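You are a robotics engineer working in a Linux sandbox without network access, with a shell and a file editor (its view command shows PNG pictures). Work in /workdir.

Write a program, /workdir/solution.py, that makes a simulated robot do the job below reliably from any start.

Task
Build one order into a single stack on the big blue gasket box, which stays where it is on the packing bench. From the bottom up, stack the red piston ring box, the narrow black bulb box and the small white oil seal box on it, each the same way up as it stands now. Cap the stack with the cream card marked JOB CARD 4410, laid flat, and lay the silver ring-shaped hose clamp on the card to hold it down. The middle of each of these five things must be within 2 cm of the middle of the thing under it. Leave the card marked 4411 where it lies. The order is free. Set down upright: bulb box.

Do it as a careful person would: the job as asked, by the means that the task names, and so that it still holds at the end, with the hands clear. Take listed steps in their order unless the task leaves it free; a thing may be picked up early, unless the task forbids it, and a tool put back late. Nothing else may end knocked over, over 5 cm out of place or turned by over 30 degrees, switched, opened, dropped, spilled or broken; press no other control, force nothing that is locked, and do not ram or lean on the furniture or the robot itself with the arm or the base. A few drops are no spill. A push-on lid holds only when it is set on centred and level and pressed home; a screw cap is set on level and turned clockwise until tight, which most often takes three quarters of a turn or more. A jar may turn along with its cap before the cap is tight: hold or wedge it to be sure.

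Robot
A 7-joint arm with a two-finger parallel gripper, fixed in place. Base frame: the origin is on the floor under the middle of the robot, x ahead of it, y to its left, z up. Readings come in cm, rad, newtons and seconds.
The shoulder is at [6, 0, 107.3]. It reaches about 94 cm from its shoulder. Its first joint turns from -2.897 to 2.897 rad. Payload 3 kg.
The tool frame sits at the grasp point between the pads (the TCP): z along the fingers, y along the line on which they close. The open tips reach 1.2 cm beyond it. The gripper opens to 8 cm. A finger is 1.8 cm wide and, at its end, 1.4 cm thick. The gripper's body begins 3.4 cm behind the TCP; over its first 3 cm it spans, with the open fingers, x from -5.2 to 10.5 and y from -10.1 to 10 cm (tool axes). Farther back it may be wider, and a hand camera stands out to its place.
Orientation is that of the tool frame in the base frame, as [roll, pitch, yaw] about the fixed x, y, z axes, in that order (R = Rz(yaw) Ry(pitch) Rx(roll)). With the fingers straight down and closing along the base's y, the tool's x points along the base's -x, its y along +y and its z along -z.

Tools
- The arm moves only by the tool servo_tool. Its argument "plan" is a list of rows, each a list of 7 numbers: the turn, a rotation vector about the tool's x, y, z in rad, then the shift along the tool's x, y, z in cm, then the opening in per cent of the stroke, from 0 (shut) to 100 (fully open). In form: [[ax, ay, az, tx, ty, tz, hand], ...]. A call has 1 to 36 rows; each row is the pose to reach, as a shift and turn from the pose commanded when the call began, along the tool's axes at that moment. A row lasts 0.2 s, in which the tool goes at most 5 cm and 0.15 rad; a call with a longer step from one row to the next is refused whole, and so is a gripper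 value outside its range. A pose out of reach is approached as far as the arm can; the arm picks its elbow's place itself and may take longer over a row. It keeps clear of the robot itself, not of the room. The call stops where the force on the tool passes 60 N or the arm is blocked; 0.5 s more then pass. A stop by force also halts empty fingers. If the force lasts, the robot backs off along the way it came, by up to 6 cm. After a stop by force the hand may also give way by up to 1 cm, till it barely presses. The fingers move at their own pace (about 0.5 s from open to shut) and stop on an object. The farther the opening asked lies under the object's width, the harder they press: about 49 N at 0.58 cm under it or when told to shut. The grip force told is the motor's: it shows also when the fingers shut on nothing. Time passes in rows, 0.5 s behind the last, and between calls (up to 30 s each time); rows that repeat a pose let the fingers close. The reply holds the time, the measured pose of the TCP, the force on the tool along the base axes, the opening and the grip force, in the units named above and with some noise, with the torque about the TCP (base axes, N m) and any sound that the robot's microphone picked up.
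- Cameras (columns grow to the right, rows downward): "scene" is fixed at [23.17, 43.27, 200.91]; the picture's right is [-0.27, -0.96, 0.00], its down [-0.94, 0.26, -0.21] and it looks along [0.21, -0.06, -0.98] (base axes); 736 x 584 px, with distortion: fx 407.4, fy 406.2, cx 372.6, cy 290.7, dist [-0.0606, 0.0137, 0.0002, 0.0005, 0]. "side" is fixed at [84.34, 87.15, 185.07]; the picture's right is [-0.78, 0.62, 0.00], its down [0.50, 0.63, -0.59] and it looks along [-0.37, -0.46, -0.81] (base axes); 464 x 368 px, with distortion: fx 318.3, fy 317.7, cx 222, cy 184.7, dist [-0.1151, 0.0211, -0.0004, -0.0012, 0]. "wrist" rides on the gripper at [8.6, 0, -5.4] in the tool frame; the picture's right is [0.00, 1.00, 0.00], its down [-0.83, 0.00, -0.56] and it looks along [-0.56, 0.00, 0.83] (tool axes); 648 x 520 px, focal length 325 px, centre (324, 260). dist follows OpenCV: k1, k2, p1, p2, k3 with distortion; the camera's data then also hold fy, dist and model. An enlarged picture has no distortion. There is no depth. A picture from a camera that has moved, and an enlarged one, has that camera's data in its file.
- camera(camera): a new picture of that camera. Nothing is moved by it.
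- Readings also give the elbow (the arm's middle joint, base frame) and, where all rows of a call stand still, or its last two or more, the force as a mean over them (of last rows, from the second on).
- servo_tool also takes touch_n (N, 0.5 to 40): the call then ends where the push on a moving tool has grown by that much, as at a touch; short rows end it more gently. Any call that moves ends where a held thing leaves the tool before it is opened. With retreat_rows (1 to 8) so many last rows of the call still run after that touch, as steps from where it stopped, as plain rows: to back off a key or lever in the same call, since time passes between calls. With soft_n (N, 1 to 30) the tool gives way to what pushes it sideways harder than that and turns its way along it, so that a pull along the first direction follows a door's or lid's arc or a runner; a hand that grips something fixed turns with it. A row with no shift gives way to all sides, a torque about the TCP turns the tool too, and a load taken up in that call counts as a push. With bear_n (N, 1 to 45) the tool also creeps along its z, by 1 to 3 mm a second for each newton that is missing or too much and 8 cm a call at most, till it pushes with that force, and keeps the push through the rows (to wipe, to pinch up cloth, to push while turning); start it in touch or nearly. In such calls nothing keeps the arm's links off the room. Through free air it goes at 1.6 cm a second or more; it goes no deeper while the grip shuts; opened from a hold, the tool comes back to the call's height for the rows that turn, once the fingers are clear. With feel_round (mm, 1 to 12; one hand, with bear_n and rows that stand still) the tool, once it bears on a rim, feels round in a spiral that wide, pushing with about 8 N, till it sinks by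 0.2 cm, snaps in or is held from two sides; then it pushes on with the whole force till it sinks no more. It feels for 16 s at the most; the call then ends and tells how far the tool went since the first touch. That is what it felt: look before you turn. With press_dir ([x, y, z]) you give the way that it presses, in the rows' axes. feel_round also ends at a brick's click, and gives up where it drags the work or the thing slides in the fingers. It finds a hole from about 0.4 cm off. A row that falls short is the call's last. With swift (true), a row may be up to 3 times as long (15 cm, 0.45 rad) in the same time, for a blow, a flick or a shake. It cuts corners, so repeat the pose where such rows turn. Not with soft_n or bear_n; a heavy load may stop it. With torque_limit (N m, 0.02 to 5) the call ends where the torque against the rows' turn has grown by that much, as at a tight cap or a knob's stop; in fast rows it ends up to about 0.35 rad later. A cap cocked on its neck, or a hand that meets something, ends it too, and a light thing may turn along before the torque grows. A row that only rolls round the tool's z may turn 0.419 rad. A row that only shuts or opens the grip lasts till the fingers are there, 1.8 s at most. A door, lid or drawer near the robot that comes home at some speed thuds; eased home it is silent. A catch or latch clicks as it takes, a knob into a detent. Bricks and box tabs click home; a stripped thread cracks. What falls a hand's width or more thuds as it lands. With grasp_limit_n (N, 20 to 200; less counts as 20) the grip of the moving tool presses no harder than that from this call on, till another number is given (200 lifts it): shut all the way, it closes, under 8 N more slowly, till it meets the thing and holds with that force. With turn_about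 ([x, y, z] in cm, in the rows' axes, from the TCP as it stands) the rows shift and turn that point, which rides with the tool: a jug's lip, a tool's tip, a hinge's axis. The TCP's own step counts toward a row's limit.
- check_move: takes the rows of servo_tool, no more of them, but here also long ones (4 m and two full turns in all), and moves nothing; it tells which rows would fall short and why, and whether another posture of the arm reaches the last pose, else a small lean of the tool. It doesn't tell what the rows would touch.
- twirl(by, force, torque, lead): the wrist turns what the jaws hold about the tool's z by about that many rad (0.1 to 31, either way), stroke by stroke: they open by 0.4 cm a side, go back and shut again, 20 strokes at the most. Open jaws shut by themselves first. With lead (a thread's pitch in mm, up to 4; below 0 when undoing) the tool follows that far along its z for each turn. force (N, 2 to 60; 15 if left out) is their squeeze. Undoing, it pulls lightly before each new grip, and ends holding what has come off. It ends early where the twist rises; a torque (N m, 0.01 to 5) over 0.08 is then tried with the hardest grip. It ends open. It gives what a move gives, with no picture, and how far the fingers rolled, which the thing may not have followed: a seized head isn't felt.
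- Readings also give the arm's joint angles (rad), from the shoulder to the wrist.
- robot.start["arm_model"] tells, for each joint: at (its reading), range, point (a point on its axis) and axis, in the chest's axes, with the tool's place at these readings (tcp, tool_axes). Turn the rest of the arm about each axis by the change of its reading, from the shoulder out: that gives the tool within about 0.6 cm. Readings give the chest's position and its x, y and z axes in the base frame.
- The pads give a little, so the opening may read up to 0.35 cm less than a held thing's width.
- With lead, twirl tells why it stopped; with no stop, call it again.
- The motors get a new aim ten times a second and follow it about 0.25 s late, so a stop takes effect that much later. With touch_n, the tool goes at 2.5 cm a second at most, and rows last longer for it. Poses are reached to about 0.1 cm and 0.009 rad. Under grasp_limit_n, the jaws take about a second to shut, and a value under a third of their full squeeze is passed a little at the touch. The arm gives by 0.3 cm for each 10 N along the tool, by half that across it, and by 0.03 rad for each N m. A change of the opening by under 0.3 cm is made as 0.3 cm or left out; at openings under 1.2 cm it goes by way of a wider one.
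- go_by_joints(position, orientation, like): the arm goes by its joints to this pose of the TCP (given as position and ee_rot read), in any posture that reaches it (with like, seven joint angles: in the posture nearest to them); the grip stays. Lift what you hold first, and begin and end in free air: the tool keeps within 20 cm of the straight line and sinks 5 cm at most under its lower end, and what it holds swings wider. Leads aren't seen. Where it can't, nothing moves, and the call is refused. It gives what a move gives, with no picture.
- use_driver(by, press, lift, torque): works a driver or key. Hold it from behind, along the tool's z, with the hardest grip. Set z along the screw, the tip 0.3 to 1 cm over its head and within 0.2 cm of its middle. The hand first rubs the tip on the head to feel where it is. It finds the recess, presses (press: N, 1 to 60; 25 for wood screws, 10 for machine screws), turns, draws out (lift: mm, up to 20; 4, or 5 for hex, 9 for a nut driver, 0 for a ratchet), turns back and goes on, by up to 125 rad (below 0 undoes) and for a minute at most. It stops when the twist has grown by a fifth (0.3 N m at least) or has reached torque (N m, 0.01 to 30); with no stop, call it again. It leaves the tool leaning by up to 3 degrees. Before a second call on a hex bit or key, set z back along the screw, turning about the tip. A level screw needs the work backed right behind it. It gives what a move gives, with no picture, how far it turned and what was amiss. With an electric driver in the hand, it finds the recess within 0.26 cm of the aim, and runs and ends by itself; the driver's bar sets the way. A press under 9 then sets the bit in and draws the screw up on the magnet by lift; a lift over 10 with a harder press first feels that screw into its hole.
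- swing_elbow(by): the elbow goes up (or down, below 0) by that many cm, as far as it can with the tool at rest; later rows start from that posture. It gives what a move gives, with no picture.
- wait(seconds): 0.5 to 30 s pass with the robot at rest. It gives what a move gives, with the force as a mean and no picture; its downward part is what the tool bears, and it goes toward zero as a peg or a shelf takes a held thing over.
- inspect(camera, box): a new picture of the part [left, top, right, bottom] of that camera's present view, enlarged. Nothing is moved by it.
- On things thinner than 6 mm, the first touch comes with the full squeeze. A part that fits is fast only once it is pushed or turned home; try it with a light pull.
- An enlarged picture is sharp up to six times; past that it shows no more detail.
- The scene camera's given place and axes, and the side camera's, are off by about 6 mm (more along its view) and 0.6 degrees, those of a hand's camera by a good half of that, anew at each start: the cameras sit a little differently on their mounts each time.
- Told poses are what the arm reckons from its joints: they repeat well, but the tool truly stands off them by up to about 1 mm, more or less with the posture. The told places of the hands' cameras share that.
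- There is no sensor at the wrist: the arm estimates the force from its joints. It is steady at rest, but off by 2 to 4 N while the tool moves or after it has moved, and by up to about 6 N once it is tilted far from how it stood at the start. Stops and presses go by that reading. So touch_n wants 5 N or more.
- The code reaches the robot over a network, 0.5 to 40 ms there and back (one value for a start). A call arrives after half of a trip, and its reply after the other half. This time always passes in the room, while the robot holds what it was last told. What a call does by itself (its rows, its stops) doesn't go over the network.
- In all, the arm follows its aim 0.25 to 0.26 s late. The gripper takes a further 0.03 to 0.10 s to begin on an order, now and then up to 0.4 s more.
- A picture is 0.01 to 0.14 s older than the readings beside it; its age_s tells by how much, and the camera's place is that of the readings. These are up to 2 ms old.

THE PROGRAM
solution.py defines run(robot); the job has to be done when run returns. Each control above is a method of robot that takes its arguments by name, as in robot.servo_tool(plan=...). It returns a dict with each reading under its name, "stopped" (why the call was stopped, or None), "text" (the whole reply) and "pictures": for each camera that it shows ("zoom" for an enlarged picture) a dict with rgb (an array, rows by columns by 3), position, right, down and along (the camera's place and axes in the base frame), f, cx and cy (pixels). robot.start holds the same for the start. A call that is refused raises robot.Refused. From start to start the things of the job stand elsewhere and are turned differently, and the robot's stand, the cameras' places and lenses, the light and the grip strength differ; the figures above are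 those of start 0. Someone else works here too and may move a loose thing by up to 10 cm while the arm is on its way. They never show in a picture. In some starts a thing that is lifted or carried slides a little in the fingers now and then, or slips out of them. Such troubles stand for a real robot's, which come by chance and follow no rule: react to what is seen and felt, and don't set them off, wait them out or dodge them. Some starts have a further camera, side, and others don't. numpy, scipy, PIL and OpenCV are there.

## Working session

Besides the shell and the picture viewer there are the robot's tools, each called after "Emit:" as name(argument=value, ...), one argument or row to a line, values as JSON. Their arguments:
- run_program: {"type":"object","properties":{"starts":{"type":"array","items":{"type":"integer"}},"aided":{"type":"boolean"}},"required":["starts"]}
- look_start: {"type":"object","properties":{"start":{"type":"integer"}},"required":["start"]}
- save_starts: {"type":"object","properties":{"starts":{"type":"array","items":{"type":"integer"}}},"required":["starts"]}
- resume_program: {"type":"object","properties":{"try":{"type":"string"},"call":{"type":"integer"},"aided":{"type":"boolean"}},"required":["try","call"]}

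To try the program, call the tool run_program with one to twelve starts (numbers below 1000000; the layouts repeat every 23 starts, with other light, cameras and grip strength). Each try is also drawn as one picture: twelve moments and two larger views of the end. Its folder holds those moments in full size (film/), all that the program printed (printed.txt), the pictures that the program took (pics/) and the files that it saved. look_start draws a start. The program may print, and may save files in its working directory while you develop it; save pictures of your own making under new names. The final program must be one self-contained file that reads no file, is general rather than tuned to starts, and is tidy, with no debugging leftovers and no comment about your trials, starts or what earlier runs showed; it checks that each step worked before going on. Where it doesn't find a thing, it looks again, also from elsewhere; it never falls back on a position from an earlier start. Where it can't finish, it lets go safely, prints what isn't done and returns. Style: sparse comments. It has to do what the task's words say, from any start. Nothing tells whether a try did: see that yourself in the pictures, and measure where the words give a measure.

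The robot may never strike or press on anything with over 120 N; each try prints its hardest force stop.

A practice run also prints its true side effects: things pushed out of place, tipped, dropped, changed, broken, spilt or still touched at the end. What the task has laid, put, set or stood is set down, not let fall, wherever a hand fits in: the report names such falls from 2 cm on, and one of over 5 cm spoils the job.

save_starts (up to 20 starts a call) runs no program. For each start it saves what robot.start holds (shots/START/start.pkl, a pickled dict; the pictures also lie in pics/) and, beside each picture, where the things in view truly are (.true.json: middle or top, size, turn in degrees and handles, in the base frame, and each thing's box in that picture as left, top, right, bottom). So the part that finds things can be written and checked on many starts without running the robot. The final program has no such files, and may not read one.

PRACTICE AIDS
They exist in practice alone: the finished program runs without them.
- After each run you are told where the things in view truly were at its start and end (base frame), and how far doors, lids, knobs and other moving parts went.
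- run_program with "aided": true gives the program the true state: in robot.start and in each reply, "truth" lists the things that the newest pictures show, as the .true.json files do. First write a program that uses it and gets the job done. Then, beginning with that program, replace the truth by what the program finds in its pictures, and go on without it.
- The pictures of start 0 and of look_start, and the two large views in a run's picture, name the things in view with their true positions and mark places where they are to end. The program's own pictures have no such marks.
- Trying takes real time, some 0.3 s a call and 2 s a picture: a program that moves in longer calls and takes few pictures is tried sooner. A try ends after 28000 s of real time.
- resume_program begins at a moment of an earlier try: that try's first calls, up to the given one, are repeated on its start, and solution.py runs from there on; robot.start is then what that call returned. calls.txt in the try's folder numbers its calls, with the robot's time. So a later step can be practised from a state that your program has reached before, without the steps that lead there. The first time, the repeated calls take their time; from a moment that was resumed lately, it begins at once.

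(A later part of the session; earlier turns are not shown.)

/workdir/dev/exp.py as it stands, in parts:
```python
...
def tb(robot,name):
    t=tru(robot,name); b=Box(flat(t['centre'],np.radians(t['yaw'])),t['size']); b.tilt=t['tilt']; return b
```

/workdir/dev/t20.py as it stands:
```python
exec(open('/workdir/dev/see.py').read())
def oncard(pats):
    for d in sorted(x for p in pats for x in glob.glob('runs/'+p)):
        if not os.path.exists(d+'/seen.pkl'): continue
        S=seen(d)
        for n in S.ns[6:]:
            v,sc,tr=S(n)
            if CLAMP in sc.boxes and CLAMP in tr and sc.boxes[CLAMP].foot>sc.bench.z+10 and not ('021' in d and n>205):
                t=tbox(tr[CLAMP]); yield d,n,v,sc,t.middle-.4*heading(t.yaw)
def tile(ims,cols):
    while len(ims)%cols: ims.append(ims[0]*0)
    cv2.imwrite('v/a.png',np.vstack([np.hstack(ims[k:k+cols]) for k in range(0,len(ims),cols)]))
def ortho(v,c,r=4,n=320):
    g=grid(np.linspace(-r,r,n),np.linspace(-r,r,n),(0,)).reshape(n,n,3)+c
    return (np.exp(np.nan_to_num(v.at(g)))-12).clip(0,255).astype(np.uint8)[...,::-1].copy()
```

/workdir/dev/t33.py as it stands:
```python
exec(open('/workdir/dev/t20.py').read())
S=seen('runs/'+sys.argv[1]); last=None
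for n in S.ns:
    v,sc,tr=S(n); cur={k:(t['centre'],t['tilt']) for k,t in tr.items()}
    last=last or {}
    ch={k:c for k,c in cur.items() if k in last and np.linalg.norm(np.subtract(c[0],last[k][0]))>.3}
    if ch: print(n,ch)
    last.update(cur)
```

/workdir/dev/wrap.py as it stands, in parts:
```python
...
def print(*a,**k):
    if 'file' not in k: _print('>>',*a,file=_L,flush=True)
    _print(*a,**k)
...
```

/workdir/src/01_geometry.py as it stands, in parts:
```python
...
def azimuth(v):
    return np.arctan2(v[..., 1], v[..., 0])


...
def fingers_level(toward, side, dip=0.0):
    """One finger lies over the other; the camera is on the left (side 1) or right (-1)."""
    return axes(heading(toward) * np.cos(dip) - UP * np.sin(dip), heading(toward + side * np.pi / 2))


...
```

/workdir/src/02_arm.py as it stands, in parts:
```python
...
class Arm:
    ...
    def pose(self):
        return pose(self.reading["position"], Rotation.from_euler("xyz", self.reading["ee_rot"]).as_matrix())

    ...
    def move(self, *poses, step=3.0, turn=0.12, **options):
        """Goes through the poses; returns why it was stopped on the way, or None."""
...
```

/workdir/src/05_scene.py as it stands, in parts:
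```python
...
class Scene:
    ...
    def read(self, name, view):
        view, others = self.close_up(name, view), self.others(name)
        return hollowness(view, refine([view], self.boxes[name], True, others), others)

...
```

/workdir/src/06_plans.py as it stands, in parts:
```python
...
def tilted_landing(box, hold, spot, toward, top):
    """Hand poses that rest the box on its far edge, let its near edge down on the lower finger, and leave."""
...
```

```bash
cd /workdir && cat src/05_scene.py src/06_plans.py
```

```text
# ---------------------------------------------------------------- what is known

class Scene:
    """The bench and the things on it, as last seen."""

    def __init__(self, arm, bench):
        self.arm, self.bench, self.mount = arm, bench, np.eye(4)
        self.boxes, self.lost, self.clutter, self.wood = {}, set(STACK), [], None

    def others(self, name=None):
        return [box for other, box in self.boxes.items() if other != name]

    def room_for_arm(self):
        """The bench, and its back part, where fixtures stand."""
        return [self.bench.block(0, 0), self.bench.block(36, 20)]

    def obstacles(self, name=None):
        return self.room_for_arm() + self.others(name) + self.clutter

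    def view(self, held=None):
        view = View(self.arm.picture("wrist"), self.arm.pose, self.arm.width, self.mount)
        if held is not None:
            view.cover(carry_points(held.T, held.frame_points(9) * (1 + 1.5 / held.size)))
        self.balance(view)
        return view

    def close_up(self, name, view):
        """An enlarged picture of a thing that this view, the present one, shows."""
        box = self.boxes[name]
        pixels = view.project(carry_points(box.T, box.frame_points() * 1.25))
        pixels = np.clip(pixels, 0, np.array(view.image.shape[1::-1]) - 1).astype(int)
        return View(self.arm.enlarged("wrist", [*pixels.min(0), *pixels.max(0)]), mount=self.mount)

    def read(self, name, view):
        view, others = self.close_up(name, view), self.others(name)
        return hollowness(view, refine([view], self.boxes[name], True, others), others)

    def balance(self, view):
        """Takes the wood's colour in this picture as the reference for all others."""
        spots = self.bench.at(np.arange(1.5, 27)[:, None], self.bench.side(view.eye) + np.arange(-50.0, 50))
        colours = view.at(spots)
        bare = np.isfinite(colours[..., 0])
        for box in self.others():
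            bare &= ~box.hides(view.eye, spots, 1.5) & (box.inset(spots) < -1.5)
        if bare.sum() > 25:
            self.wood = np.median(colours[bare], 0)
        view.wood = mean(view.image, (0, 1)) if self.wood is None else self.wood

    def spots(self, name, size, around, radius, level=None):
        """Where near that point the thing could stand: on the bench or on another thing."""
        steps = np.arange(-radius, radius + 0.01, 0.25 if name == CLAMP else 0.6)
        points = grid(steps + around[0], steps + around[1], (self.bench.z,))
        depth = self.bench.depth(points)
        points, others = points[(depth > -1) & (depth < 42)], self.others(name)
        spots = np.concatenate([points] + [points[box.inset(points) > 0] + UP * (box.top - self.bench.z)
                                           for box in others if 1 < box.top - self.bench.z and box.size[2] < 10])
        for box in others:
            z = spots[:, 2]
            beside = np.minimum(box.top, z + size[2]) - np.maximum(box.foot, z) > 0.3
            if name in PALE and box.height < 0.3:
                beside = np.abs(box.foot - z) < 0.3
            spots = spots[~beside | (box.inset(spots) < 1 - min(size[:2]) / 2)]
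        return spots if level is None else spots[np.abs(spots[:, 2] - level) < 1]

    def rate(self, name, box, views):
        """How well the views bear the box out, and how much of it each shows."""
        marks = np.array([[contrast(view, likeness(name, view.image - view.wood).astype(np.float32), box.T[None],
                                    box.size, name in PALE, reach, self.others(name), 8)
                           for reach in (0.3, 0.9)] for view in views])[..., 0]
        scores, shares = marks[:, :, 0].mean(1), marks[:, 0, 1]
        weights = ramp(shares, 0.3, 0.9)
        return scores @ weights / max(weights.sum(), 0.6), shares

    def best(self, name, views, size, spots):
        """The thing as the views show it on one of these spots, or None."""
        others = self.others(name)
        if name == CLAMP:
            pale = np.zeros(len(spots), bool)
            for box in (self.boxes[other] for other in PALE if other in self.boxes):
                pale |= (box.inset(spots) > 0) & (abs(spots[:, 2] - box.top) < 0.3)
            found = [item for view in views for item in search_ring(view, spots[~pale], others, dark=False)
                     + search_ring(view, spots[pale], others, dark=True)]
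            score, box = max(found, key=lambda item: item[0], default=(0, None))
            return box if score > 0.7 else None
        rated = []
        for _, box in [item for view in views for item in search_box(view, name, size, spots, others, 2)]:
            score, shares = self.rate(name, box, views)
            if score > (0.45 if name in PALE else 0.25):
                showing = [view for view, share in zip(views, shares) if share > 0.3]
                rated.append((score, refine(showing, box, name in PALE, others, resize=len(showing) > 2)))
        return max(rated, key=lambda item: item[0], default=(0, None))[1]

    def note(self, name, box):
        if box is not None:
            self.boxes[name] = box
            self.lost.discard(name)
        return box is not None

    def find(self, name, views, around, radius):
        """Searches for a thing; returns whether it was found."""
        size = self.boxes[name].size if name in self.boxes else SIZES[name]
        return self.note(name, self.best(name, views, size, self.spots(name, size, around, radius)))

    def confirm(self, name, view):
        """Measures a thing anew; returns whether it is seen about where it was."""
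        old = self.boxes[name]
        return self.note(name, self.best(name, [view], old.size, self.spots(name, old.size, old.middle, 1.8, old.foot)))

    def shift_seen(self, name, view):
        """How far the thing seems shifted in a close view, which may show little of it; None if it is gone."""
        old, others = self.boxes[name], self.others(name)
        near, far = (self.spots(name, old.size, old.middle, radius, old.foot) for radius in (1.8, 8))
        if name == CLAMP:
            box = self.best(name, [view], old.size, near)
            return None if box is None else box.middle - old.middle
        found = search_box(view, name, old.size, near, others) + search_box(view, name, old.size, far, others)
        score, box = max(found, key=lambda item: item[0], default=(0, None))
        if score < 0.2:
            return None
        box = refine([view], box, name in PALE, others)
        return box.middle - old.middle if abs(wrap(box.yaw - old.yaw, np.pi / 2)) < 0.12 else None

    def borne_out(self, name, view):
        """Whether the few edges that a close view shows of the thing are where they should be."""
        box, image = self.boxes[name], likeness(name, view.image - view.wood).astype(np.float32)
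        score, share = contrast(view, image, box.T[None], box.size, False, 0.6, self.others(name), 16)
        return score[0] > 0.2 or share[0] < 0.06

    def track(self, name, view):
        self.lost.add(name)
        return self.confirm(name, view) or self.find(name, [view], self.boxes[name].middle, 14)

    def shown(self, name, view):
        """The share of the thing's top rim that the view should show."""
        box = self.boxes[name]
        points = box.frame_points()
        points = carry_points(box.T, points[points[:, 2] > 0]) + 0.05 * UP
        hidden = np.any([other.hides(view.eye, points) | (other.inset(points) > 0) & (other.foot > box.top - 0.3)
                         for other in self.others(name)], 0)
        return np.mean(np.isfinite(view.at(points)[:, 0]) & ~hidden)

    def refresh(self, view, but=None):
        for name in list(self.boxes):
            if name not in (but, CARTON) and self.shown(name, view) > 0.85:
                self.track(name, view)

    def measure(self, views):
        """Calibrates on the first views, and finds all that they show."""
        self.mount = calibrate(views, self.bench)
        fit_edge([view for view in views if self.bench.depth(view.eye) > -4], self.bench)
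        self.boxes = {CARTON: fit_carton(views, self.bench)}
        middle = np.mean([view.eye for view in views], 0)
        for name in (BLUE, RED, CARD, OTHER_CARD, SEAL, BULB, CLAMP):
            for view in views:
                self.balance(view)
            self.find(name, views, middle, 80)

    def load_on(self, name, but=None):
        """The topmost of the things that lie on this one, or None."""
        box = self.boxes[name]
        above = [other for other in STACK[1:] if other in self.boxes and other not in (name, but)
                 and self.boxes[other].foot > box.top - 0.02 - min(0.7, box.height / 3)
                 and box.inset(self.boxes[other].middle) > -1]
        return max(above, key=lambda other: self.boxes[other].top, default=None)

    def offset(self, name):
        """How far the thing is from the middle of what it belongs on."""
        if self.lost & {name, SUPPORT[name]}:
            return np.inf
        box, under = self.boxes[name], self.boxes[SUPPORT[name]]
        return np.linalg.norm((box.middle - under.middle)[:2]) if abs(box.foot - under.top) < 0.7 < box.foot - self.bench.z else np.inf
# ---------------------------------------------------------------- planning
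# A plan is a list of options (cost, poses, details) for Kinematics.choose.

OVERHANG_DEPTH = 2.0    # how far inside the edge a thing's middle stays when it is slid out
TURN_RADIUS = 6.5       # of the curves along which things are pushed
TILT = 0.65             # of the piston ring box as it is set down on its far edge
STEEP = 1.05            # of the fingers as the box slides off them
SAG = 3.5               # how far a carried thing may slide down in the fingers unnoticed
LEANS = (0, 0.2, 0.4, 0.55, 0.7, -0.2, -0.4, -0.55)


def backed(T, by):
    return shifted(T, -by * T[:3, 2])


def lifted(T, z, shoulder):
    """The pose at that height, drawn in as far as the arm's reach asks for."""
    wrist = backed(T, 21)[:3, 3] - shoulder
    rise, radius = z - T[2, 3], np.hypot(*wrist[:2])
    allowed = np.sqrt(max(np.linalg.norm(wrist), 70) ** 2 - (wrist[2] + rise) ** 2)
    return shifted(T, UP * rise - heading(azimuth(wrist)) * max(0, radius - allowed))


def load_room(poses, box, boxes):
    """Clearance of a box whose frame takes these poses."""
    return room(carry_points(poses, box.frame_points()), 0, boxes)


def grips_from_above(scene, name):
    """Options: hover and grip; details: the opening and the width expected."""
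    box, options = scene.boxes[name], []
    obstacles = [other for other in scene.obstacles(name) if other.top > box.foot + 0.3]
    floor = [scene.bench.block(-30, box.foot - scene.bench.z)]
    if name == CLAMP:
        ways = [(box.yaw + turn + k * np.pi, box.size[0], abs(turn)) for k in (0, 1) for turn in (0, -0.3, 0.3, -0.55, 0.55)]
    else:
        ways = [(box.yaw + k * np.pi / 2, box.size[1 - k % 2], 0) for k in range(4)]
    for (side, width, cost), lean, spare in itertools.product(ways, LEANS, (2.4, 1.2)):
        opening = min(STROKE, width + spare)
        if opening < width + 0.5 or (spare < 2 and opening == STROKE):
            continue
        T = pose([*box.middle[:2], box.top - 2.6 + 2.3 * abs(lean)], fingers_down(side, lean))
        T = shifted(T, UP * max(0, (0.15 if name == CLAMP else 0.45) - hand_room(T, opening, floor)))
        hover = backed(T, (box.top + 4.5 - T[2, 3]) / np.cos(lean))
        clear = min(hand_room(route([hover, T, shifted(T, 5 * UP)], 1.5, 1), opening, obstacles).min(), 2)
        if clear > 0.3:
            options.append((cost + 1.2 * abs(lean) + 0.8 * (2 - clear) + 0.4 * (spare < 2), [hover, T], (opening, width)))
    return options


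def grips_by_faces(scene, name, box, towards):
    """Options: view, approach and grip of a thing that overhangs; details: the opening and the width."""
    opening, options = 3.2 if name == CARD else 6.6, []
    obstacles = [other for other in scene.obstacles(name) if other.distance(box.middle) < 30]
    shifts = grid(np.arange(2.6, 7, 0.15), np.arange(-5.4, 5.5, 0.45) if name == CARD else (0,))
    for toward, side in itertools.product(towards, (1, -1)):
        places = box.middle + 0.15 * UP - shifts @ [heading(toward), heading(toward + np.pi / 2)]
        poses = pose(places, fingers_level(toward, side))
        bite = box.inset(carry_points(poses, np.array([[-0.5, 0, 0.6], [0.5, 0, 0.6]]))).min(1)
        if name == CARD:
            beside = (np.abs(shifts) - [TIP, 0.9]).max(1) - SIZES[SEAL][0] / 2
            costs = np.where((bite > 0.4) & (beside > -0.2), ramp(bite, 1.2, 0.4) + 2 * ramp(beside, 0.9, 0), np.inf)
        else:
            costs = np.where((bite > 0.8) & (bite < 1.4), 3 * abs(bite - 1.2), np.inf) + 4 * wrap(toward - box.yaw, np.pi / 2) ** 2
        poses, costs = poses[np.isfinite(costs)], costs[np.isfinite(costs)]
        clear = np.minimum(hand_room(poses, opening, obstacles), hand_room(poses, box.size[2] + 0.5, obstacles))
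        if (clear > 0.25).any():
            costs = np.where(clear > 0.25, costs + ramp(clear, 0.45, 0.25) / 2, np.inf)
            T = poses[costs.argmin()]
            path = [shifted(backed(T, 5), 6 * UP), backed(T, 5), T]
            if hand_room(route(path, 2, 1), opening, obstacles + [box]).min() > 0.25:
                options.append((costs.min(), path, (opening, box.size[2])))
    return options


def way_to_edge(bench, box, angles):
    """A box's poses as it is pushed over the edge along a curve, a straight and a curve, or None.

    The angles are those of its rear side against the bench's facing: at first, on the straight, and at last.
    """
    first, last = (np.linspace(a, b, int(abs(b - a) * TURN_RADIUS + 1.99)) for a, b in zip(angles, angles[1:]))
    turns = np.r_[first, last]
    between, lengths = (turns[1:] + turns[:-1]) / 2, np.abs(np.diff(turns)) * TURN_RADIUS
    lengths[len(first) - 1] = (bench.depth(box.middle) - OVERHANG_DEPTH - lengths @ np.cos(between)) / np.cos(angles[1])
    if lengths.min() < 0:
        return None
    shifts = np.cumsum([np.zeros(3), *(heading(bench.facing + between) * lengths[:, None])], 0)
    return flat(box.middle - shifts, box.yaw + turns - turns[0])


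def slides(scene, name, rear):
    """Options: the grip that would follow a push on the side with that azimuth; details: the thing's way."""
    bench, box, options = scene.bench, scene.boxes[name], []
    obstacles, first = scene.others(name) + scene.clutter, wrap(rear - bench.facing)
    least = min(0.7, load_room(box.T, box, obstacles) - 0.15)
    for straight, last in itertools.product((first, 0, -0.3, 0.3, -0.6, 0.6, -0.9, 0.9), (first, 0, -0.25, 0.25, -0.5, 0.5)):
        way = way_to_edge(bench, box, (first, straight, last)) if abs(straight) < 1 else None
        clear = [-1] if way is None else load_room(route(way, 1.0, 0.1), box, obstacles)
        if min(clear) > least:
            turning = (abs(straight - first) + abs(last - straight)) * (1.5 if name == CARD else 0.3)
            options.append((turning + 0.8 * ramp(clear[len(clear) // 3:], 2.5, 0.3).max(), way, bench.facing + last))
    return [(cost + more, poses, way) for cost, way, last in sorted(options, key=lambda option: option[0])[:20]
            for more, poses, _ in grips_by_faces(scene, name, Box(way[-1], box.size),
                                                 bench.facing + np.array([-0.3, 0, 0.3]) if name == CARD else [last])]


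def along_with(scene, name, way, T, opening, run_up=0):
    """The poses (view, hover, start, way, hover) of a hand that goes with the thing from pose T, and their cost."""
    box = scene.boxes[name]
    hand_way, start = way @ np.linalg.inv(box.T) @ T, shifted(T, run_up)
    view = backed(pose([*box.middle[:2], box.top], T[:3, :3]), 8)
    path = [view, shifted(start, UP * (box.top + 3.2 - T[2, 3])), start, *hand_way, shifted(hand_way[-1], 5 * UP)]
    obstacles = [other for other in scene.obstacles(name) if other.top > box.foot + 0.03]
    clear = min(hand_room(route(path, 3, 0.3), opening, obstacles).min(), 2,
                hand_room(np.array([start, T]), opening, [box, scene.bench.block(0, 0)], fingers=False).min())
    return path, 0.6 * (2 - clear) if clear > 0.3 else np.inf


def pushes(scene, name, way, rear):
    """Options for pushing on the side with that azimuth; details: the opening, and the force downward."""
    box, options = scene.boxes[name], []
    half = np.abs(heading(rear) @ box.T[:3, :3]) @ box.size / 2
    opening, force = (3.0, 12) if name == CARD else (6.0, 0)
    for camera, lean in itertools.product((1, -1), (0.08, 0.2, 0.3, 0.42, 0.55)):
        R, sink = fingers_down(rear + (camera < 0) * np.pi, camera * lean), min(box.size[2], 1.6 - lean)
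        corner = box.middle + heading(rear) * (half + sink * np.tan(lean)) + UP * (box.size[2] / 2 - sink)
        T = pose(corner - R @ [-0.9 * camera, 0, TIP], R)
        path, cost = along_with(scene, name, way, T, opening, 0.6 * heading(rear))
        if np.isfinite(cost):
            options.append((cost + 2 * lean, path, (opening, force)))
    return options


def drags(scene, name, shift):
    """Options for drawing the thing along by its top, which may slip; details as for pushes."""
    box, options = scene.boxes[name], []
    way = np.array([box.T, shifted(box.T, shift)])
    for side, lean, ahead in itertools.product(np.arange(16) * np.pi / 8, (0, 0.2, 0.4, 0.55, 0.65, -0.2, -0.4), (0, 1.5, 3)):
        R = fingers_down(side, lean)
        T = pose(box.middle + ahead * unit(shift) + UP * box.size[2] / 2 - R @ [-0.8 * np.sign(lean), 0, TIP], R)
        path, cost = along_with(scene, name, way, T, 2.0)
        if np.isfinite(cost):
            options.append((cost + 1.2 * abs(lean) + 2 * (lean > 0.6) + 0.4 * ahead, path, (2.0, 8)))
    return options


def crossing(scene, name, hold, width, start, end, shoulder):
    """The lowest free way for a held thing from one hand pose to above another, or None."""
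    box, obstacles = scene.boxes[name], scene.obstacles(name)
    for z in max(start[2, 3], end[2, 3]) + SAG + np.arange(1.5, 22, 2):
        way = [shifted(start, 4 * UP), lifted(start, z, shoulder), lifted(end, z, shoulder), shifted(end, (SAG + 0.5) * UP)]
        poses = route(way[1:3], 2.5, 0.2)
        loads = np.concatenate([route(way[1:], 2.5, 0.2) @ hold, shifted(poses @ hold, -SAG * UP)])
        if min(hand_room(route(way[1:], 2.5, 0.2), width, obstacles).min(), load_room(loads, box, obstacles).min()) > 1.2:
            return way
    return None


def tilted_landing(box, hold, spot, toward, top):
    """Hand poses that rest the box on its far edge, let its near edge down on the lower finger, and leave."""
    hand, ahead, across = np.linalg.inv(hold), heading(toward), heading(toward + np.pi / 2)
    middle = np.array([*spot[:2], top]) - 0.4 * ahead       # it glides ahead a little
    lying = flat(middle + UP * box.size[2] / 2, toward - np.round(azimuth(hand[:3, 2]) / (np.pi / 2)) * np.pi / 2)
    length, level = abs(ahead @ lying[:3, :3]) @ box.size, lying @ hand
    pivot = middle + ahead * length / 2
    poses = [pose(pivot, spin(across * TILT)) @ pose(-pivot) @ level]
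    balls = hand_balls(STROKE)
    for dip, under in ((TILT, 1.6), (TILT + 0.1, 0.5), (STEEP, 0), (STEEP, -1.2)):
        R = spin(across * dip) @ level[:3, :3]
        T = pose(pivot + ahead * (under - length) - R @ [0, -np.sign(level[2, 1]) * STROKE / 2, TIP], R)
        lowest = (carry_points(T, balls[:, :3])[:, 2] - balls[:, 3])[balls[:, 2] > 0].min()
        poses.append(shifted(T, UP * (top + 0.5 - lowest)))
    return poses + [backed(poses[-1], 6)]


def card_landings(scene, hold, spot, level):
    """Landings (cost, poses) for the card; the lower finger has to stay beside what it is laid on."""
    hand, obstacles, landings = np.linalg.inv(hold), scene.obstacles(CARD), []
    for toward, back in itertools.product(scene.bench.facing + np.arange(-1.3, 1.35, 0.1), (0, 0.3, 0.6, 0.9)):
        card = flat([*spot[:2], level + 0.25], toward - azimuth(hand[:3, 2]))
        T = card @ shifted(hand, back * unit(hand[:3, 3] * [1, 1, 0]))
        clear = min(hand_room(T, 0.1, obstacles), hand_room(np.array([T, backed(T, 5)]), 2.4, obstacles).min())
        if clear > 0.35:
            landings.append((1.5 * back + 2 * ramp(clear, 0.8, 0.35), [T, backed(T, 5)]))
    return landings
```

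```bash
cd /workdir && cat src/07_job.py
```

```text
# ---------------------------------------------------------------- the job

CENTRED = 1.3           # a thing farther than this from the middle of its support is put right
LIMIT = 1.9             # the same, where that would mean unstacking
GRIP_FORCES = {RED: 38, CARD: 24, CLAMP: 24}
PINCH_FORCE = 2.4


class Job:
    def __init__(self, robot):
        self.arm, self.kinematics = Arm(robot), Kinematics(robot.start)
        self.shoulder = self.kinematics.shoulder
        bench = rough_bench(View(robot.start["pictures"]["scene"]), self.shoulder, self.shoulder[2] - 19)
        self.scene, self.bench = Scene(self.arm, bench), bench
        self.held, self.hold, self.held_width, self.gripped, self.taken_from = None, None, 0.0, 0.0, None
        self.doubted, self.corrections = {}, dict.fromkeys(STACK, 0)

    # -- getting about

    def choose(self, options, from_here=False):
        boxes = self.scene.room_for_arm() + self.scene.others(self.held)
        if from_here:
            options = [(cost, [self.arm.pose, *poses], details) for cost, poses, details in options]
            return [(cost, poses[1:], details, q) for cost, poses, details, q
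                    in self.kinematics.choose(options, boxes, start=self.arm.joints)]
        return self.kinematics.choose(options, boxes, near=self.arm.joints)

    def aloft(self, T):
        """The pose above, from which the arm may swing freely."""
        return lifted(T, max(T[2, 3], self.bench.z + 28 + 9 * abs(T[2, 1])), self.shoulder)

    def rise(self):
        here = self.arm.pose
        if self.aloft(here)[2, 3] > here[2, 3] + 1:
            self.arm.move(shifted(here, UP * min(5, self.aloft(here)[2, 3] - here[2, 3])), self.aloft(here))

    def approach(self, options, what):
        """Takes the best option that the arm can follow, and goes to its first pose."""
        obstacles = self.scene.obstacles(self.held)
        options = [(cost, [self.aloft(poses[0]), *poses], details) for cost, poses, details in options]
        self.rise()
        for _, poses, details, posture in self.choose(options)[:6]:
            if hand_room(route(poses[:2], 3, 1), STROKE, obstacles).min() < 0.5:
                continue
            if self.arm.swing(poses[0], posture) and self.arm.can_follow(*poses[1:]):
                return poses[1:], details
        raise Setback(f"no way to {what}")

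    def go(self, *poses, **options):
        stopped = self.arm.move(*poses, **options)
        if stopped or not self.arm.is_at(poses[-1], 0.8):
            raise Setback(f"a move was cut short ({stopped or 'out of reach'})")

    def feel(self, T, step):
        """Goes toward T until it touches something; returns whether it did."""
        before = None
        while self.arm.move(T, step=step, touch_n=6):
            here = self.arm.pose[:3, 3]
            if np.linalg.norm(T[:3, 3] - here) < 1.1 or (before is not None and np.linalg.norm(here - before) < 0.4):
                return True
            before = here
        return False

    # -- looking

    def view(self):
        if self.held is None:
            return self.scene.view()
        self.scene.boxes[self.held] = Box(self.arm.pose @ self.hold, self.scene.boxes[self.held].size)
        return self.scene.view(self.scene.boxes[self.held])

    def look_from(self, eyes):
        """A view from the best of the options (cost, camera's place, tool's axes)."""
        self.approach([(cost, [pose(eye - R @ CAMERA, R)], None) for cost, eye, R in eyes], "a lookout")
        self.arm.rest()
        return self.scene.view()

    def look_at(self, point, height=38):
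        outward, eyes = azimuth(point - self.shoulder), []
        for back, turn, lean in itertools.product((0, 5, 10, 16), np.arange(8) * np.pi / 4, (0.25, 0.5, 0.75)):
            eye = np.array([*point[:2], max(self.bench.z + height, point[2] + 26)]) - heading(outward) * back
            R = fingers_down(outward + turn, lean)
            ray = (point - eye) @ R
            slant = np.arctan2(-ray[0], ray[2])
            if 0.05 < slant < 0.65 and abs(ray[1]) < 0.4 * ray[2]:
                eyes.append((0.08 * back + abs(slant - 0.35), eye, R))
        return self.look_from(eyes)

    def sweep(self, stations):
        """Views from over the bench's front: (side, height, camera's side of the hand, lean) each."""
        middle = self.bench.side(self.shoulder)
        return [self.look_from([(0.05 * back, self.bench.at(8 - back, middle + side, height),
                                 fingers_down(self.bench.facing + turn, lean)) for back in range(0, 20, 3)])
                for side, height, turn, lean in stations]

    def survey(self, attempt):
        scene = self.scene
        self.arm.opening = 0.4
        self.arm.move(shifted(self.arm.pose, 2 * UP))
        stations = np.array([(0, 36, np.pi, 0), (-12, 36, -np.pi / 2, 0.2), (16, 36, np.pi / 2, 0.2),
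                             (36, 42, 0, 0.68), (0, 42, 0, 0.68), (-36, 42, 0, 0.68)])
        views = self.sweep(stations + [6 * np.sin(2 * attempt), 0, 0, 0])
        scene.measure(views)
        for name in STACK:
            if name not in scene.boxes:
                self.locate(name)
        self.tell_cards_apart()
        scene.clutter = fit_clutter(views, self.bench, scene.others())

    def tell_cards_apart(self):
        boxes = self.scene.boxes
        mark = self.scene.read(CARD, self.locate(CARD))
        if mark < 0.4 and self.scene.read(OTHER_CARD, self.locate(OTHER_CARD)) > mark:
            boxes[CARD], boxes[OTHER_CARD] = boxes[OTHER_CARD], boxes[CARD]

    def locate(self, name):
        """Looks where the thing was last seen, then over the whole bench; returns the view that shows it."""
        scene, sides = self.scene, [0, 22, -22, 42, -42]
        known = name in scene.boxes
        while known or sides:
            if known:
                view = self.look_at(scene.boxes[name].middle)
                found, known = scene.track(name, view), False
                scene.refresh(view, but=name)
                if found:
                    return view
            else:
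                view, = self.sweep([(sides.pop(0), 44, 0, 0.75)])
                scene.refresh(view, but=name)
                known = scene.find(name, [view], view.eye, 45)
        raise Setback(f"the {name} isn't found")

    def doubt(self, name):
        """Breaks off for a better look, unless that has already shown the thing to be here."""
        middle = self.scene.boxes[name].middle
        if np.linalg.norm(middle - self.doubted.pop(name, np.inf)) > 0.5:
            self.doubted[name] = middle
            self.scene.lost.add(name)
            raise Setback(f"the {name} seems to have been moved")

    def last_look(self, name):
        """Makes sure that the thing is still where it was; returns by how much it seems shifted."""
        shift = self.scene.shift_seen(name, self.view())
        if shift is not None and np.linalg.norm(shift) < 0.8:
            return shift
        self.doubt(name)
        return np.zeros(3)

    # -- handling

    def shove(self, name, options):
        """Moves a thing with the fingertips, by the best of the pushes or drags."""
        (view, hover, start, *way, _), (self.arm.opening, force) = self.approach(options, f"slide the {name}")
        self.go(view)
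        self.last_look(name)
        self.go(hover, shifted(start, 1.2 * UP), step=1.0, touch_n=10)
        touched = self.feel(shifted(start, -0.8 * UP) if force else start, 0.2)
        if touched != bool(force) or abs(self.arm.pose[2, 3] - start[2, 3]) > 0.6:
            raise Setback(f"the fingers don't come down as they should at the {name}")
        if force:
            lowered = [shifted(T, UP * (self.arm.pose[2, 3] - T[2, 3])) for T in way]
            stopped = self.arm.move(*[self.arm.pose] * 4, *lowered, step=0.15, turn=0.03,
                                    bear_n=force, press_dir=(-UP @ start[:3, :3]).tolist())
        else:
            stopped = self.arm.move(*way, step=0.5, turn=0.05, touch_n=25)
        self.arm.move(shifted(self.arm.pose, 5 * UP), step=1.0)
        box = self.scene.boxes[name]
        self.scene.boxes[name] = Box(way[-1] @ np.linalg.inv(way[0]) @ box.T, box.size)
        if stopped:
            raise Setback(f"the {name} stuck on its way ({stopped})")
        self.locate(name)

    def ways_out(self, name):
        """Options for a thing's way over the edge: pushed all along, else drawn a little, else pushed back first."""
        scene, bench, box, options = self.scene, self.bench, self.scene.boxes[name], []
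        obstacles = scene.others(name) + scene.clutter

        def free(shift):
            return load_room(route([box.T, shifted(box.T, shift)], 1, 1)[1:], box, obstacles).min() > 0.3

        for rear in box.yaw + np.arange(4) * np.pi / 2:
            if np.cos(rear - bench.facing) > -0.2:
                for cost, _, way, _ in self.choose(slides(scene, name, rear))[:4]:
                    options += [(cost + more, *rest) for more, *rest in pushes(scene, name, way, rear)]
            elif bench.depth(box.middle) < 7 and free(-5 * heading(rear)):
                way = np.array([box.T, shifted(box.T, -5 * heading(rear))])
                options += [(cost + 12, *rest) for cost, *rest in pushes(scene, name, way, rear)]
        for away in bench.facing + np.arange(-0.9, 1, 0.3):
            if bench.depth(box.middle) > 9 and free(-5 * heading(away)):
                detour = abs(wrap(away - azimuth(box.middle - self.shoulder))) + abs(away - bench.facing)
                options += [(cost + detour + 6, *rest) for cost, *rest in drags(scene, name, -5 * heading(away))]
        return options

    def centre(self, name, under):
        """Moves a flat box toward the middle of what it lies on."""
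        scene, box = self.scene, self.scene.boxes[name]
        shift = (under.middle - box.middle) * [1, 1, 0]
        options = [(cost + 2.5, *rest) for cost, *rest in drags(scene, name, shift)]
        for rear in box.yaw + np.arange(4) * np.pi / 2:
            if -heading(rear) @ unit(shift) > 0.6:
                way = np.array([box.T, shifted(box.T, heading(rear) * (heading(rear) @ shift))])
                options += pushes(scene, name, way, rear)
        self.shove(name, options)

    def take(self, name, options):
        poses, (opening, width) = self.approach(options, f"take the {name}")
        self.arm.opening = opening
        self.go(poses[0])
        across = poses[0][:3, 1]
        poses = shifted(np.array(poses), across * (across @ self.last_look(name)) / 2)
        self.go(poses[-2], step=1.5)
        if self.feel(poses[-1], 0.5):
            raise Setback(f"the fingers met something at the {name}")
        if name in (BULB, SEAL):
            self.arm.pinch(width + 0.2, PINCH_FORCE)
        else:
            self.arm.jaws(0, rows=7, grasp_limit_n=GRIP_FORCES[name])
        self.held, self.held_width, self.taken_from = name, width, (self.arm.pose, opening, self.scene.boxes[name])
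        self.hold = np.linalg.inv(self.arm.pose) @ self.scene.boxes[name].T
        self.hold[1, 3], self.gripped = 0, self.arm.width
        self.check_hold()

    def check_hold(self):
        if self.held == CARD:
            holding = 0.015 < self.arm.width < 0.4
        else:
            holding = abs(self.arm.width - self.held_width + 0.1) < 0.55 and self.arm.squeeze > 0.8
        if not holding:
            name, self.held = self.held, None
            self.scene.lost |= {name, SUPPORT[name]}
            raise Setback(f"the {name} isn't in the hand")
        if self.held == RED and self.arm.width > self.gripped + 0.1:      # drooping, it wedges the jaws open
            self.gripped = np.inf
            raise Setback(f"the {RED} droops in the fingers")

    def carry(self, landings):
        """Brings the held thing above the first pose of the best landing (cost, poses); returns its poses."""
        scene, name, here, options = self.scene, self.held, self.arm.pose, []
        for cost, poses in landings:
            way = crossing(scene, name, self.hold, self.arm.width, here, poses[0], self.shoulder)
            if way:
                turn = np.linalg.norm(gap(here, poses[0])[1])
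                options.append((cost + 0.25 * turn + 0.03 * (way[1][2, 3] - poses[0][2, 3]), way + poses, len(way)))
        for _, poses, count, _ in self.choose(options, from_here=True)[:6]:
            if self.arm.can_follow(*poses):
                self.go(poses[0], step=1.0)
                self.check_hold()
                self.go(*poses[1:count], step=2.5, turn=0.1)
                self.check_hold()
                witness = BLUE if name == RED else RED
                if scene.boxes[witness].inset((poses[count] @ self.hold)[:3, 3]) > 0 and not scene.borne_out(witness, self.view()):
                    self.doubt(SUPPORT[name])
                return poses[count:]
        raise Setback(f"no way to carry the {name}")

    def let_go(self, opening, box):
        self.arm.jaws(opening, rows=5)
        self.scene.boxes[self.held], self.held = box, None

    def set_down(self, spot, level, wanted_yaw=None):
        """Sets down a thing that is held from above."""
        box, landings = self.scene.boxes[self.held], []
        obstacles = [other for other in self.scene.obstacles(self.held) if other.top > level + 0.3]
        opening = min(STROKE, self.held_width + 2.4)
        for yaw in (box.yaw if wanted_yaw is None else wanted_yaw) + np.arange(16) * np.pi / 8:
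            T = flat([*spot[:2], level + box.size[2] / 2], yaw) @ np.linalg.inv(self.hold)
            poses = [T, backed(T, 6)]
            clear = hand_room(np.array(poses), opening, obstacles).min()
            if clear > 0.5:
                askew = 0 if wanted_yaw is None else 3 * abs(wrap(yaw - wanted_yaw, np.pi / 2))
                landings.append((askew + ramp(clear, 3, 0), poses))
        T, _ = self.carry(landings)
        self.feel(T, 0.15)
        self.check_hold()
        self.let_go(opening, Box(T @ self.hold, box.size))
        self.go(backed(self.arm.pose, 6), step=1.0)

    def tilt_down(self, under):
        """Sets down the box that is held by its faces."""
        box, landings = self.scene.boxes[self.held], []
        for toward in self.bench.facing + np.arange(-1.2, 1.3, 0.15):
            poses = tilted_landing(box, self.hold, under.middle, toward, under.top)
            clear = hand_room(np.array(poses), STROKE, [x for x in self.scene.obstacles(self.held) if x is not under]).min()
            if clear > 0.8 and hand_room(route(poses, 0.5, 0.1), STROKE, [under]).min() > 0.3:
                landings.append((ramp(clear, 3, 0), poses))
        poses = self.carry(landings)
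        if not self.feel(shifted(poses[0], -0.8 * UP), 0.15):
            raise Setback(f"nothing is felt under the {self.held}")
        self.check_hold()
        lying = Box(flat([*under.middle[:2], under.top + box.size[2] / 2], azimuth((poses[0] @ self.hold)[:3, 0])), box.size)
        self.let_go(STROKE, lying)
        self.go(*poses[1:-1], step=0.3, turn=0.03)
        self.go(poses[-1])

    def lay_card(self, spot, level):
        T, away = self.carry(card_landings(self.scene, self.hold, spot, level))
        self.feel(T, 0.25)
        self.let_go(2.4, Box(shifted(T @ self.hold, -0.22 * UP), self.scene.boxes[CARD].size))
        self.go(away, step=0.7)

    def card_approach(self, spot, level):
        """The direction from which the level hand comes to that place most easily."""
        options = [(0, [pose([*(spot - heading(toward) * 5.5)[:2], level], fingers_level(toward, side))], toward)
                   for toward in self.bench.facing + np.arange(-1.2, 0.1, 0.15) for side in (1, -1)]
        found = self.choose(options[:24])
        return found[0][2] if found else None

    def by_faces(self, name):
        towards = self.bench.facing + np.arange(-0.7, 0.71, 0.1)
        for _ in range(12):
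            options = grips_by_faces(self.scene, name, self.scene.boxes[name], towards)
            if any(cost < 3.5 for cost, *_ in self.choose(options)):
                return self.take(name, options)
            self.shove(name, self.ways_out(name))
        raise Setback(f"the {name} doesn't come over the edge")

    def grab(self, name):
        if name in (RED, CARD):
            self.by_faces(name)
        else:
            self.take(name, grips_from_above(self.scene, name))

    def park(self, name):
        """Puts a thing aside, clear of the ways of those that have to be slid."""
        scene, bench = self.scene, self.bench
        self.locate(name)
        spots = grid((OVERHANG_DEPTH + 0.9,) if name == CARD else np.arange(8, 21, 2), bench.side(self.shoulder) + np.arange(-44, 45, 2))
        spots = bench.at(spots[:, 0], spots[:, 1], 0.3)
        lanes = [self.lane(other) for other in (RED, CARD) if other != name and other in scene.boxes]
        clear = np.min([box.distance(spots) for box in scene.others(name) + scene.clutter + lanes], 0)
        spot = spots[np.argmax(np.minimum(clear, 11) - 0.08 * np.linalg.norm(spots - scene.boxes[name].middle, axis=1))]
        self.grab(name)
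        if name == CARD:
            self.lay_card(spot, bench.z)
        else:
            self.set_down(spot, bench.z)

    def lane(self, name):
        """The ground that a thing, and the fingers behind it, pass on the way to the edge."""
        box, bench = self.scene.boxes[name], self.bench
        reach = np.abs(np.array([bench.inward, bench.left]) @ box.T[:3, :3]) @ box.size / 2
        length = bench.depth(box.middle) + reach[0] + 2.5
        return Box(flat(bench.at(length / 2, bench.side(box.middle), 1), bench.facing), (length, 2 * reach[1], 2))

    def in_the_way(self, name):
        """What has to be put aside before this thing can be stacked, or None."""
        scene, support = self.scene, SUPPORT[name]
        found = [scene.load_on(name), scene.load_on(support, but=name)]
        if name in (RED, CARD) and scene.boxes[name].foot < self.bench.z + 0.5:
            found += [other for other in (BULB, SEAL, CLAMP) if other in scene.boxes
                      and load_room(scene.boxes[other].T, scene.boxes[other], [self.lane(name)]) < 1.0]
        return next(filter(None, found), None)

    def stack(self, name):
        scene, support = self.scene, SUPPORT[name]
        if np.isfinite(scene.offset(name)):
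            self.corrections[name] += 1
            if name == RED:
                return self.centre(RED, scene.boxes[BLUE])
        self.grab(name)
        under = scene.boxes[support]
        if name == RED:
            self.tilt_down(under)
        elif name == CARD:
            self.lay_card(under.middle, under.top)
        else:
            self.set_down(under.middle, under.top, self.card_approach(under.middle, under.top + 3) if name == SEAL else None)
        self.locate(name)

    def put_back(self):
        self.check_hold()
        T, opening, box = self.taken_from
        if not self.arm.is_at(T, 0.5):
            self.carry([(0, [T])])
            self.arm.move(T, step=0.2, touch_n=25 if self.held == RED else 6)
        self.let_go(opening, box)

    def put_down(self):
        self.feel(shifted(self.arm.pose, UP * (self.bench.z - self.arm.pose[2, 3])), 0.4)
        self.let_go(STROKE, Box(self.arm.pose @ self.hold, self.scene.boxes[self.held].size))

    def recover(self):
        """Frees the hand after a setback."""
        for free in (self.put_back, self.put_back, self.put_down):
            if self.held:
                with contextlib.suppress(Setback):
                    free()
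        if self.arm.pose[2, 3] < self.bench.z + 25:
            self.arm.jaws(max(self.arm.width, min(STROKE, self.held_width + 2.4)))
            self.arm.move(backed(self.arm.pose, 5), step=1.0)

    def undone(self):
        """What isn't on its support, or is far enough off its middle to be worth putting right."""
        def limit(name):
            settled = name in self.scene.boxes and self.scene.load_on(name) or self.corrections[name] > 1
            return LIMIT if settled else CENTRED
        return [name for name in STACK[1:] if self.scene.offset(name) > limit(name)]

    def step(self):
        name = self.undone()[0]
        if SUPPORT[name] in self.scene.lost:
            self.locate(SUPPORT[name])
        self.locate(name)
        if self.undone()[:1] == [name]:
            blocker = self.in_the_way(name)
            self.park(blocker) if blocker else self.stack(name)

    def work(self):
        surveyed = False
        for attempt in range(20):
            if not self.undone():
                break
            try:
                if not surveyed:
                    self.survey(attempt)
                    surveyed = True
                self.step()
            except Setback as setback:
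                print(f"Trying again: {setback}.")
                self.recover()
        self.rise()
        for name in self.undone():
            print(f"Not done: the {name} isn't centred on the {SUPPORT[name]}.")


def run(robot):
    Job(robot).work()
```

```bash
cd /workdir && ls runs | tail -8; ls runs/050_start104 runs/050_start104/film; grep -n "#5[5-9]\|#6[0-6]" runs/050_start104/log.txt; sed -n 60,66p runs/050_start104/calls.txt | cut -c1-600; cat dev/exp.py | head -60; cat solution.py
```

```text
050_start108
050_start110
050_start111
050_start112
050_start113
050_start114
051_start96
052_start104
runs/050_start104:
calls.txt
film
film.png
log.txt
pics
printed.txt
seen.pkl
solution.py

runs/050_start104/film:
00_0s.png
01_22s.png
02_69s.png
03_92s.png
04_111s.png
05_133s.png
06_167s.png
07_197s.png
08_232s.png
09_275s.png
10_349s.png
11_401s.png
48:   #55 servo t=98 n=7 p=[70.18  8.3  88.88] F=[0. 0. 3.] w=2.92 g=38 T[73.1, 11.7, 88.8] y-41 t2 grasp=38 
51:   #57 servo t=100 n=5 p=[70.16  8.33 92.8 ] F=[-1. -3. -0.] w=2.92 g=38 T[73.1, 11.7, 92.7] y-41 t2 
52:   #58 servo t=104 n=17 p=[ 57.96  32.66 101.48] F=[-1. -1. -1.] w=2.92 g=37 T[57.3, 36.1, 98.7] y11 t39 
53:   #59 view
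54:   #60 servo t=109 n=21 p=[57.9  32.64 98.54] F=[-3. -1.  1.] w=2.92 g=37 T[57.2, 36.0, 95.8] y11 t39 touch=6 
55:   #61 servo t=111 n=13 p=[57.8  32.59 97.58] F=[-2. -1.  0.] w=2.89 g=37 T[57.2, 36.0, 94.8] y11 t38 touch=6 STOP stopped in row 9: touch
57:   #62 servo t=113 n=5 p=[57.87 32.65 97.58] F=[-0. -2.  1.] w=7.99 g=0 T[57.4, 35.1, 94.0] y11 t24 
58:   #63 servo t=119 n=25 p=[58.14 30.88 94.87] F=[-2. -1.  0.] w=7.99 g=0 T[56.7, 40.9, 92.1] y13 t0 
59:   #64 servo t=120 n=3 p=[ 58.77  27.97 100.04] F=[-1. -0. -0.] w=7.99 g=0 T[56.7, 40.9, 92.1] y13 t0 
61:   #65 servo t=122 n=8 p=[ 58.82  27.87 119.6 ] F=[-2. -2.  0.] w=7.99 g=0 T[56.7, 40.9, 92.1] y13 t0 
62:   #66 go_by t=124 n=0 p=[ 53.48  40.39 117.85] F=[ 0. -2. -1.] w=7.99 g=0 
60 108.8 s servo_tool
61 111.2 s servo_tool
62 113.1 s servo_tool
63 118.7 s servo_tool
64 119.8 s servo_tool
65 121.9 s servo_tool
66 124.5 s go_by_joints
import glob,warnings
warnings.filterwarnings('ignore')
for _f in sorted(glob.glob('/workdir/src/0[1-6]*.py')): exec(compile(open(_f).read(),_f,'exec'))
np.set_printoptions(precision=2,suppress=True,linewidth=200)
def tru(robot,name):
    for cam in ('wrist','scene'):
        for t in robot.camera(camera=cam)['truth']:
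            if t['name']==name: return t
def tb(robot,name):
    t=tru(robot,name); b=Box(flat(t['centre'],np.radians(t['yaw'])),t['size']); b.tilt=t['tilt']; return b
exec(open('/workdir/dev/exp.py').read())
def run(robot):
    a=Arm(robot); a.opening=8
    R,B=tb(robot,'piston ring box'),tb(robot,'gasket set box')
    T=a.pose; toward=azimuth(T[:3,2]); hold=np.linalg.inv(pose(np.zeros(3),fingers_level(0,np.sign(np.cross(T[:3,2],T[:3,0])[2]))))@pose([4.4,0,0])
    P=tilted_landing(R,hold,B.middle,toward,B.top)
    print(T[:3,3],P[0][:3,3],P[4][:3,3],hand_room(np.array(P),8,[B],fingers=False))
    for p in P[1:-1]:
        for q in route([a.pose,p],.9,.1)[1:]:
            s=a.move(q,step=.3,turn=.03); R,B=tb(robot,'piston ring box'),tb(robot,'gasket set box')
            print(a.pose[:3,3],round(-np.arcsin(a.pose[2,2]),2),np.round(a.reading['force']),R.middle,R.tilt,B.middle[:2],a.joints[4:],s or '')
```

```bash
cd /workdir && cat runs/052_start104/printed.txt; grep -n "SEE\|blue\|gasket" runs/050_start104/log.txt | head -20; python dev/t33.py 050_start104 2>&1 | head -30
```

```text
[57.88 32.66 97.58] [57.89 32.66 97.43] [58.23 30.95 94.73] [1.84 1.24 2.39 3.67 4.18 9.95]
[57.88 32.45 96.82] 0.65 [-1.  1.  3.] [57.4 35.  93.6] 19 [57.5 34.6] [ 1.1   0.96 -0.58] 
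[57.95 32.4  96.01] 0.65 [-3. -2.  2.] [57.4 34.9 93.2] 14 [57.5 34.6] [ 1.1   0.95 -0.61] 
[58.02 31.88 95.91] 0.7 [-2. -1.  1.] [57.5 34.8 93.1] 12 [57.5 34.6] [ 1.05  0.93 -0.57] 
[58.14 31.62 95.75] 0.75 [-4.  0. -1.] [57.5 34.7 92.9] 9 [57.5 34.6] [ 1.    0.91 -0.53] 
[58.1  31.83 95.39] 0.85 [-1. -2.  0.] [57.5 34.6 92.1] 0 [57.5 34.6] [ 0.9   0.85 -0.43] 
[58.01 31.96 95.09] 0.95 [-1. -3. -1.] [57.5 34.6 92.1] 0 [57.5 34.6] [ 0.8   0.79 -0.34] 
[57.98 32.11 94.73] 1.05 [-1. -0. -0.] [57.5 34.6 92.1] 0 [57.5 34.6] [ 0.67  0.77 -0.22] 
[58.11 31.53 94.73] 1.05 [-1.  0.  1.] [57.5 34.6 92.1] 0 [57.5 34.6] [ 0.67  0.77 -0.23] 
[58.23 30.89 94.71] 1.05 [-1. -0. -1.] [57.5 34.6 92.1] 0 [57.5 34.6] [ 0.67  0.77 -0.25] 
64:   SEE piston ring box NONE truth ([56.7, 40.9, 92.1], 13.0, 0)
84:   SEE gasket box NONE truth ([57.1, 38.2, 88.8], -136.0, 0)
263:   SEE hose clamp [ 57.06  38.7  105.24] yaw 60 err [-0.11  0.3   0.04] truth ([57.2, 38.8, 105.2], 86.0, 0)
48 {'piston ring box': ([73.1, 11.6, 88.6], 0)}
59 {'piston ring box': ([57.3, 36.1, 98.7], 39)}
69 {'piston ring box': ([56.7, 40.9, 92.1], 0), 'gasket box': ([56.9, 38.9, 88.8], 0)}
86 {'piston ring box': ([58.2, 34.8, 92.1], 0), 'gasket box': ([57.1, 38.2, 88.8], 0)}
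103 {'piston ring box': ([57.3, 38.3, 92.1], 0), 'gasket box': ([57.0, 38.6, 88.8], 0)}
137 {'bulb box': ([57.3, 38.3, 101.6], 0)}
146 {'bulb box': ([57.2, 38.4, 97.6], 0)}
174 {'oil seal box': ([57.2, 38.4, 107.1], 0)}
183 {'oil seal box': ([57.3, 38.4, 103.1], 0)}
203 {'job card 4410': ([18.0, 58.3, 87.1], 0)}
215 {'job card 4410': ([57.2, 38.4, 108.8], 1)}
223 {'job card 4410': ([57.2, 38.4, 104.6], 0)}
238 {'hose clamp': ([57.2, 38.9, 109.3], 0)}
247 {'hose clamp': ([57.2, 38.8, 105.2], 0)}
```

View /workdir/runs/050_start104/film/04_111s.png

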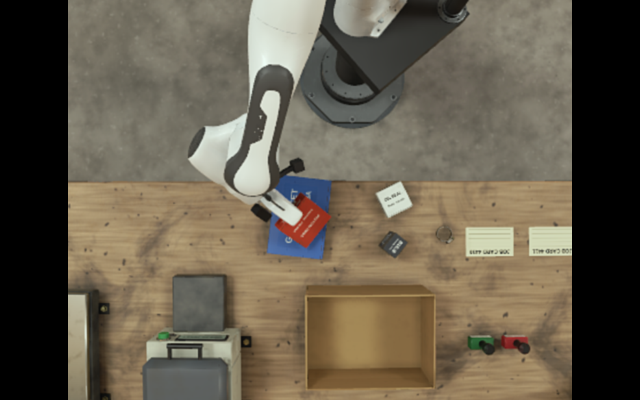

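```bash
cd /workdir && cat > solution.py <<'E'
exec(open('/workdir/dev/exp.py').read())
def run(robot):
    a=Arm(robot); a.opening=8
    R,B=tb(robot,'piston ring box'),tb(robot,'gasket set box')
    print(a.pose[:3,3],a.joints,R.middle,R.tilt,B.middle)
    print(robot.start['text'][:1200])
E
```

```text
(no output)
```

Emit:
resume_program(
  try="050_start104",
  call=63,
  aided=true,
)

```text
start 104: the program ran to its end; ended at 119 s after 2 calls; force stops 0; side effects: none; picture: runs/053_start104/film.png
truly, at the start (base frame, cm): piston ring box middle [80.7, 21.3, 88.6], turned -15.0 degrees; gasket set box middle [57.5, 34.6, 88.8], turned -137.0 degrees; bulb box middle [44.3, 55.0, 91.1], turned 11.0 degrees; oil seal box middle [36.4, 47.0, 88.6], turned 165.0 degrees; job card middle [24.2, 72.1, 87.1], turned -41.0 degrees; hose clamp middle [32.1, 62.8, 87.7], turned 86.0 degrees
truly, at the end (base frame, cm): piston ring box middle [56.7, 40.9, 92.1], turned 13.0 degrees; gasket set box middle [56.9, 38.9, 88.8], turned -136.0 degrees; bulb box middle [44.3, 55.0, 91.1], turned 11.0 degrees; oil seal box middle [36.4, 47.0, 88.6], turned 165.0 degrees; job card middle [24.2, 72.1, 87.1], turned -41.0 degrees; hose clamp middle [32.1, 62.8, 87.7], turned 86.0 degrees; packing bench top centre drawer middle [63.5, 48.9, 74.6], slid to 0.0 (shut 0.0, open 40.0); packing bench middle centre drawer middle [63.5, 48.9, 63.1], slid to 0.0 (shut 0.0, open 40.0); shipping box middle [63.5, 67.3, 93.6], turned -41.0 degrees; label printer print button middle [99.9, 35.1, 96.9], slid to -0.0 (shut 0.0, open 0.6)
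truly, parts that move: packing bench top centre drawer slides from 0 (shut) to 400 (open) mm: 0 at the start, 0 to 0 on the way, 0 at the end; label printer print button slides from 0 (shut) to 6 (open) mm: -0 at the start, -0 to -0 on the way, -0 at the end; packing bench middle centre drawer slides from 0 (shut) to 400 (open) mm: 0 at the start, 0 to 0 on the way, 0 at the end
[58.15 30.88 94.87] [ 0.26  0.3   0.19  2.06  0.68  0.78 -0.25] [56.7 40.9 92.1] 0 [56.9 38.9 88.8]
clock: 118.7
position: [58.15, 30.88, 94.87]
ee_rot: [2.615, -0.006, -2.946]
force: [-2.2, -0.9, 0.4]
ft_torque: [0.34, -0.16, 0.21]
width: 7.99
grasp_force: 0.1
joint angles: [0.257, 0.298, 0.188, 2.061, 0.677, 0.78, -0.248]
elbow: [22.11, 5.8, 135.08]
joints allow a turn about the tool's z of: [2.269, -4.538]
chest position: [0.02, 0.01, 107.3]
chest axes: [[1.0, 0.0, 0.0], [0.0, 1.0, 0.0], [0.0, 0.0, 1.0]]
```

```bash
cd /workdir && grep -i "side eff\|pushed" runs/050_start104/printed.txt; cat > solution.py <<'E'
exec(open('/workdir/dev/exp.py').read())
def run(robot):
    a=Arm(robot); a.opening=8
    R,B=tb(robot,'piston ring box'),tb(robot,'gasket set box')
    T=a.pose; toward=azimuth(T[:3,2]); hold=np.linalg.inv(pose(np.zeros(3),fingers_level(0,np.sign(np.cross(T[:3,2],T[:3,0])[2]))))@pose([4.4,0,0])
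    P=tilted_landing(R,hold,B.middle,toward,B.top)
    s=a.move(*P[1:-1],step=.3,turn=.03); R,B=tb(robot,'piston ring box'),tb(robot,'gasket set box')
    print(a.pose[:3,3],round(-np.arcsin(a.pose[2,2]),2),np.round(a.reading['force']),R.middle,R.tilt,B.middle[:2],a.joints[4:],s or '')
E
```

```text
(no output)
```

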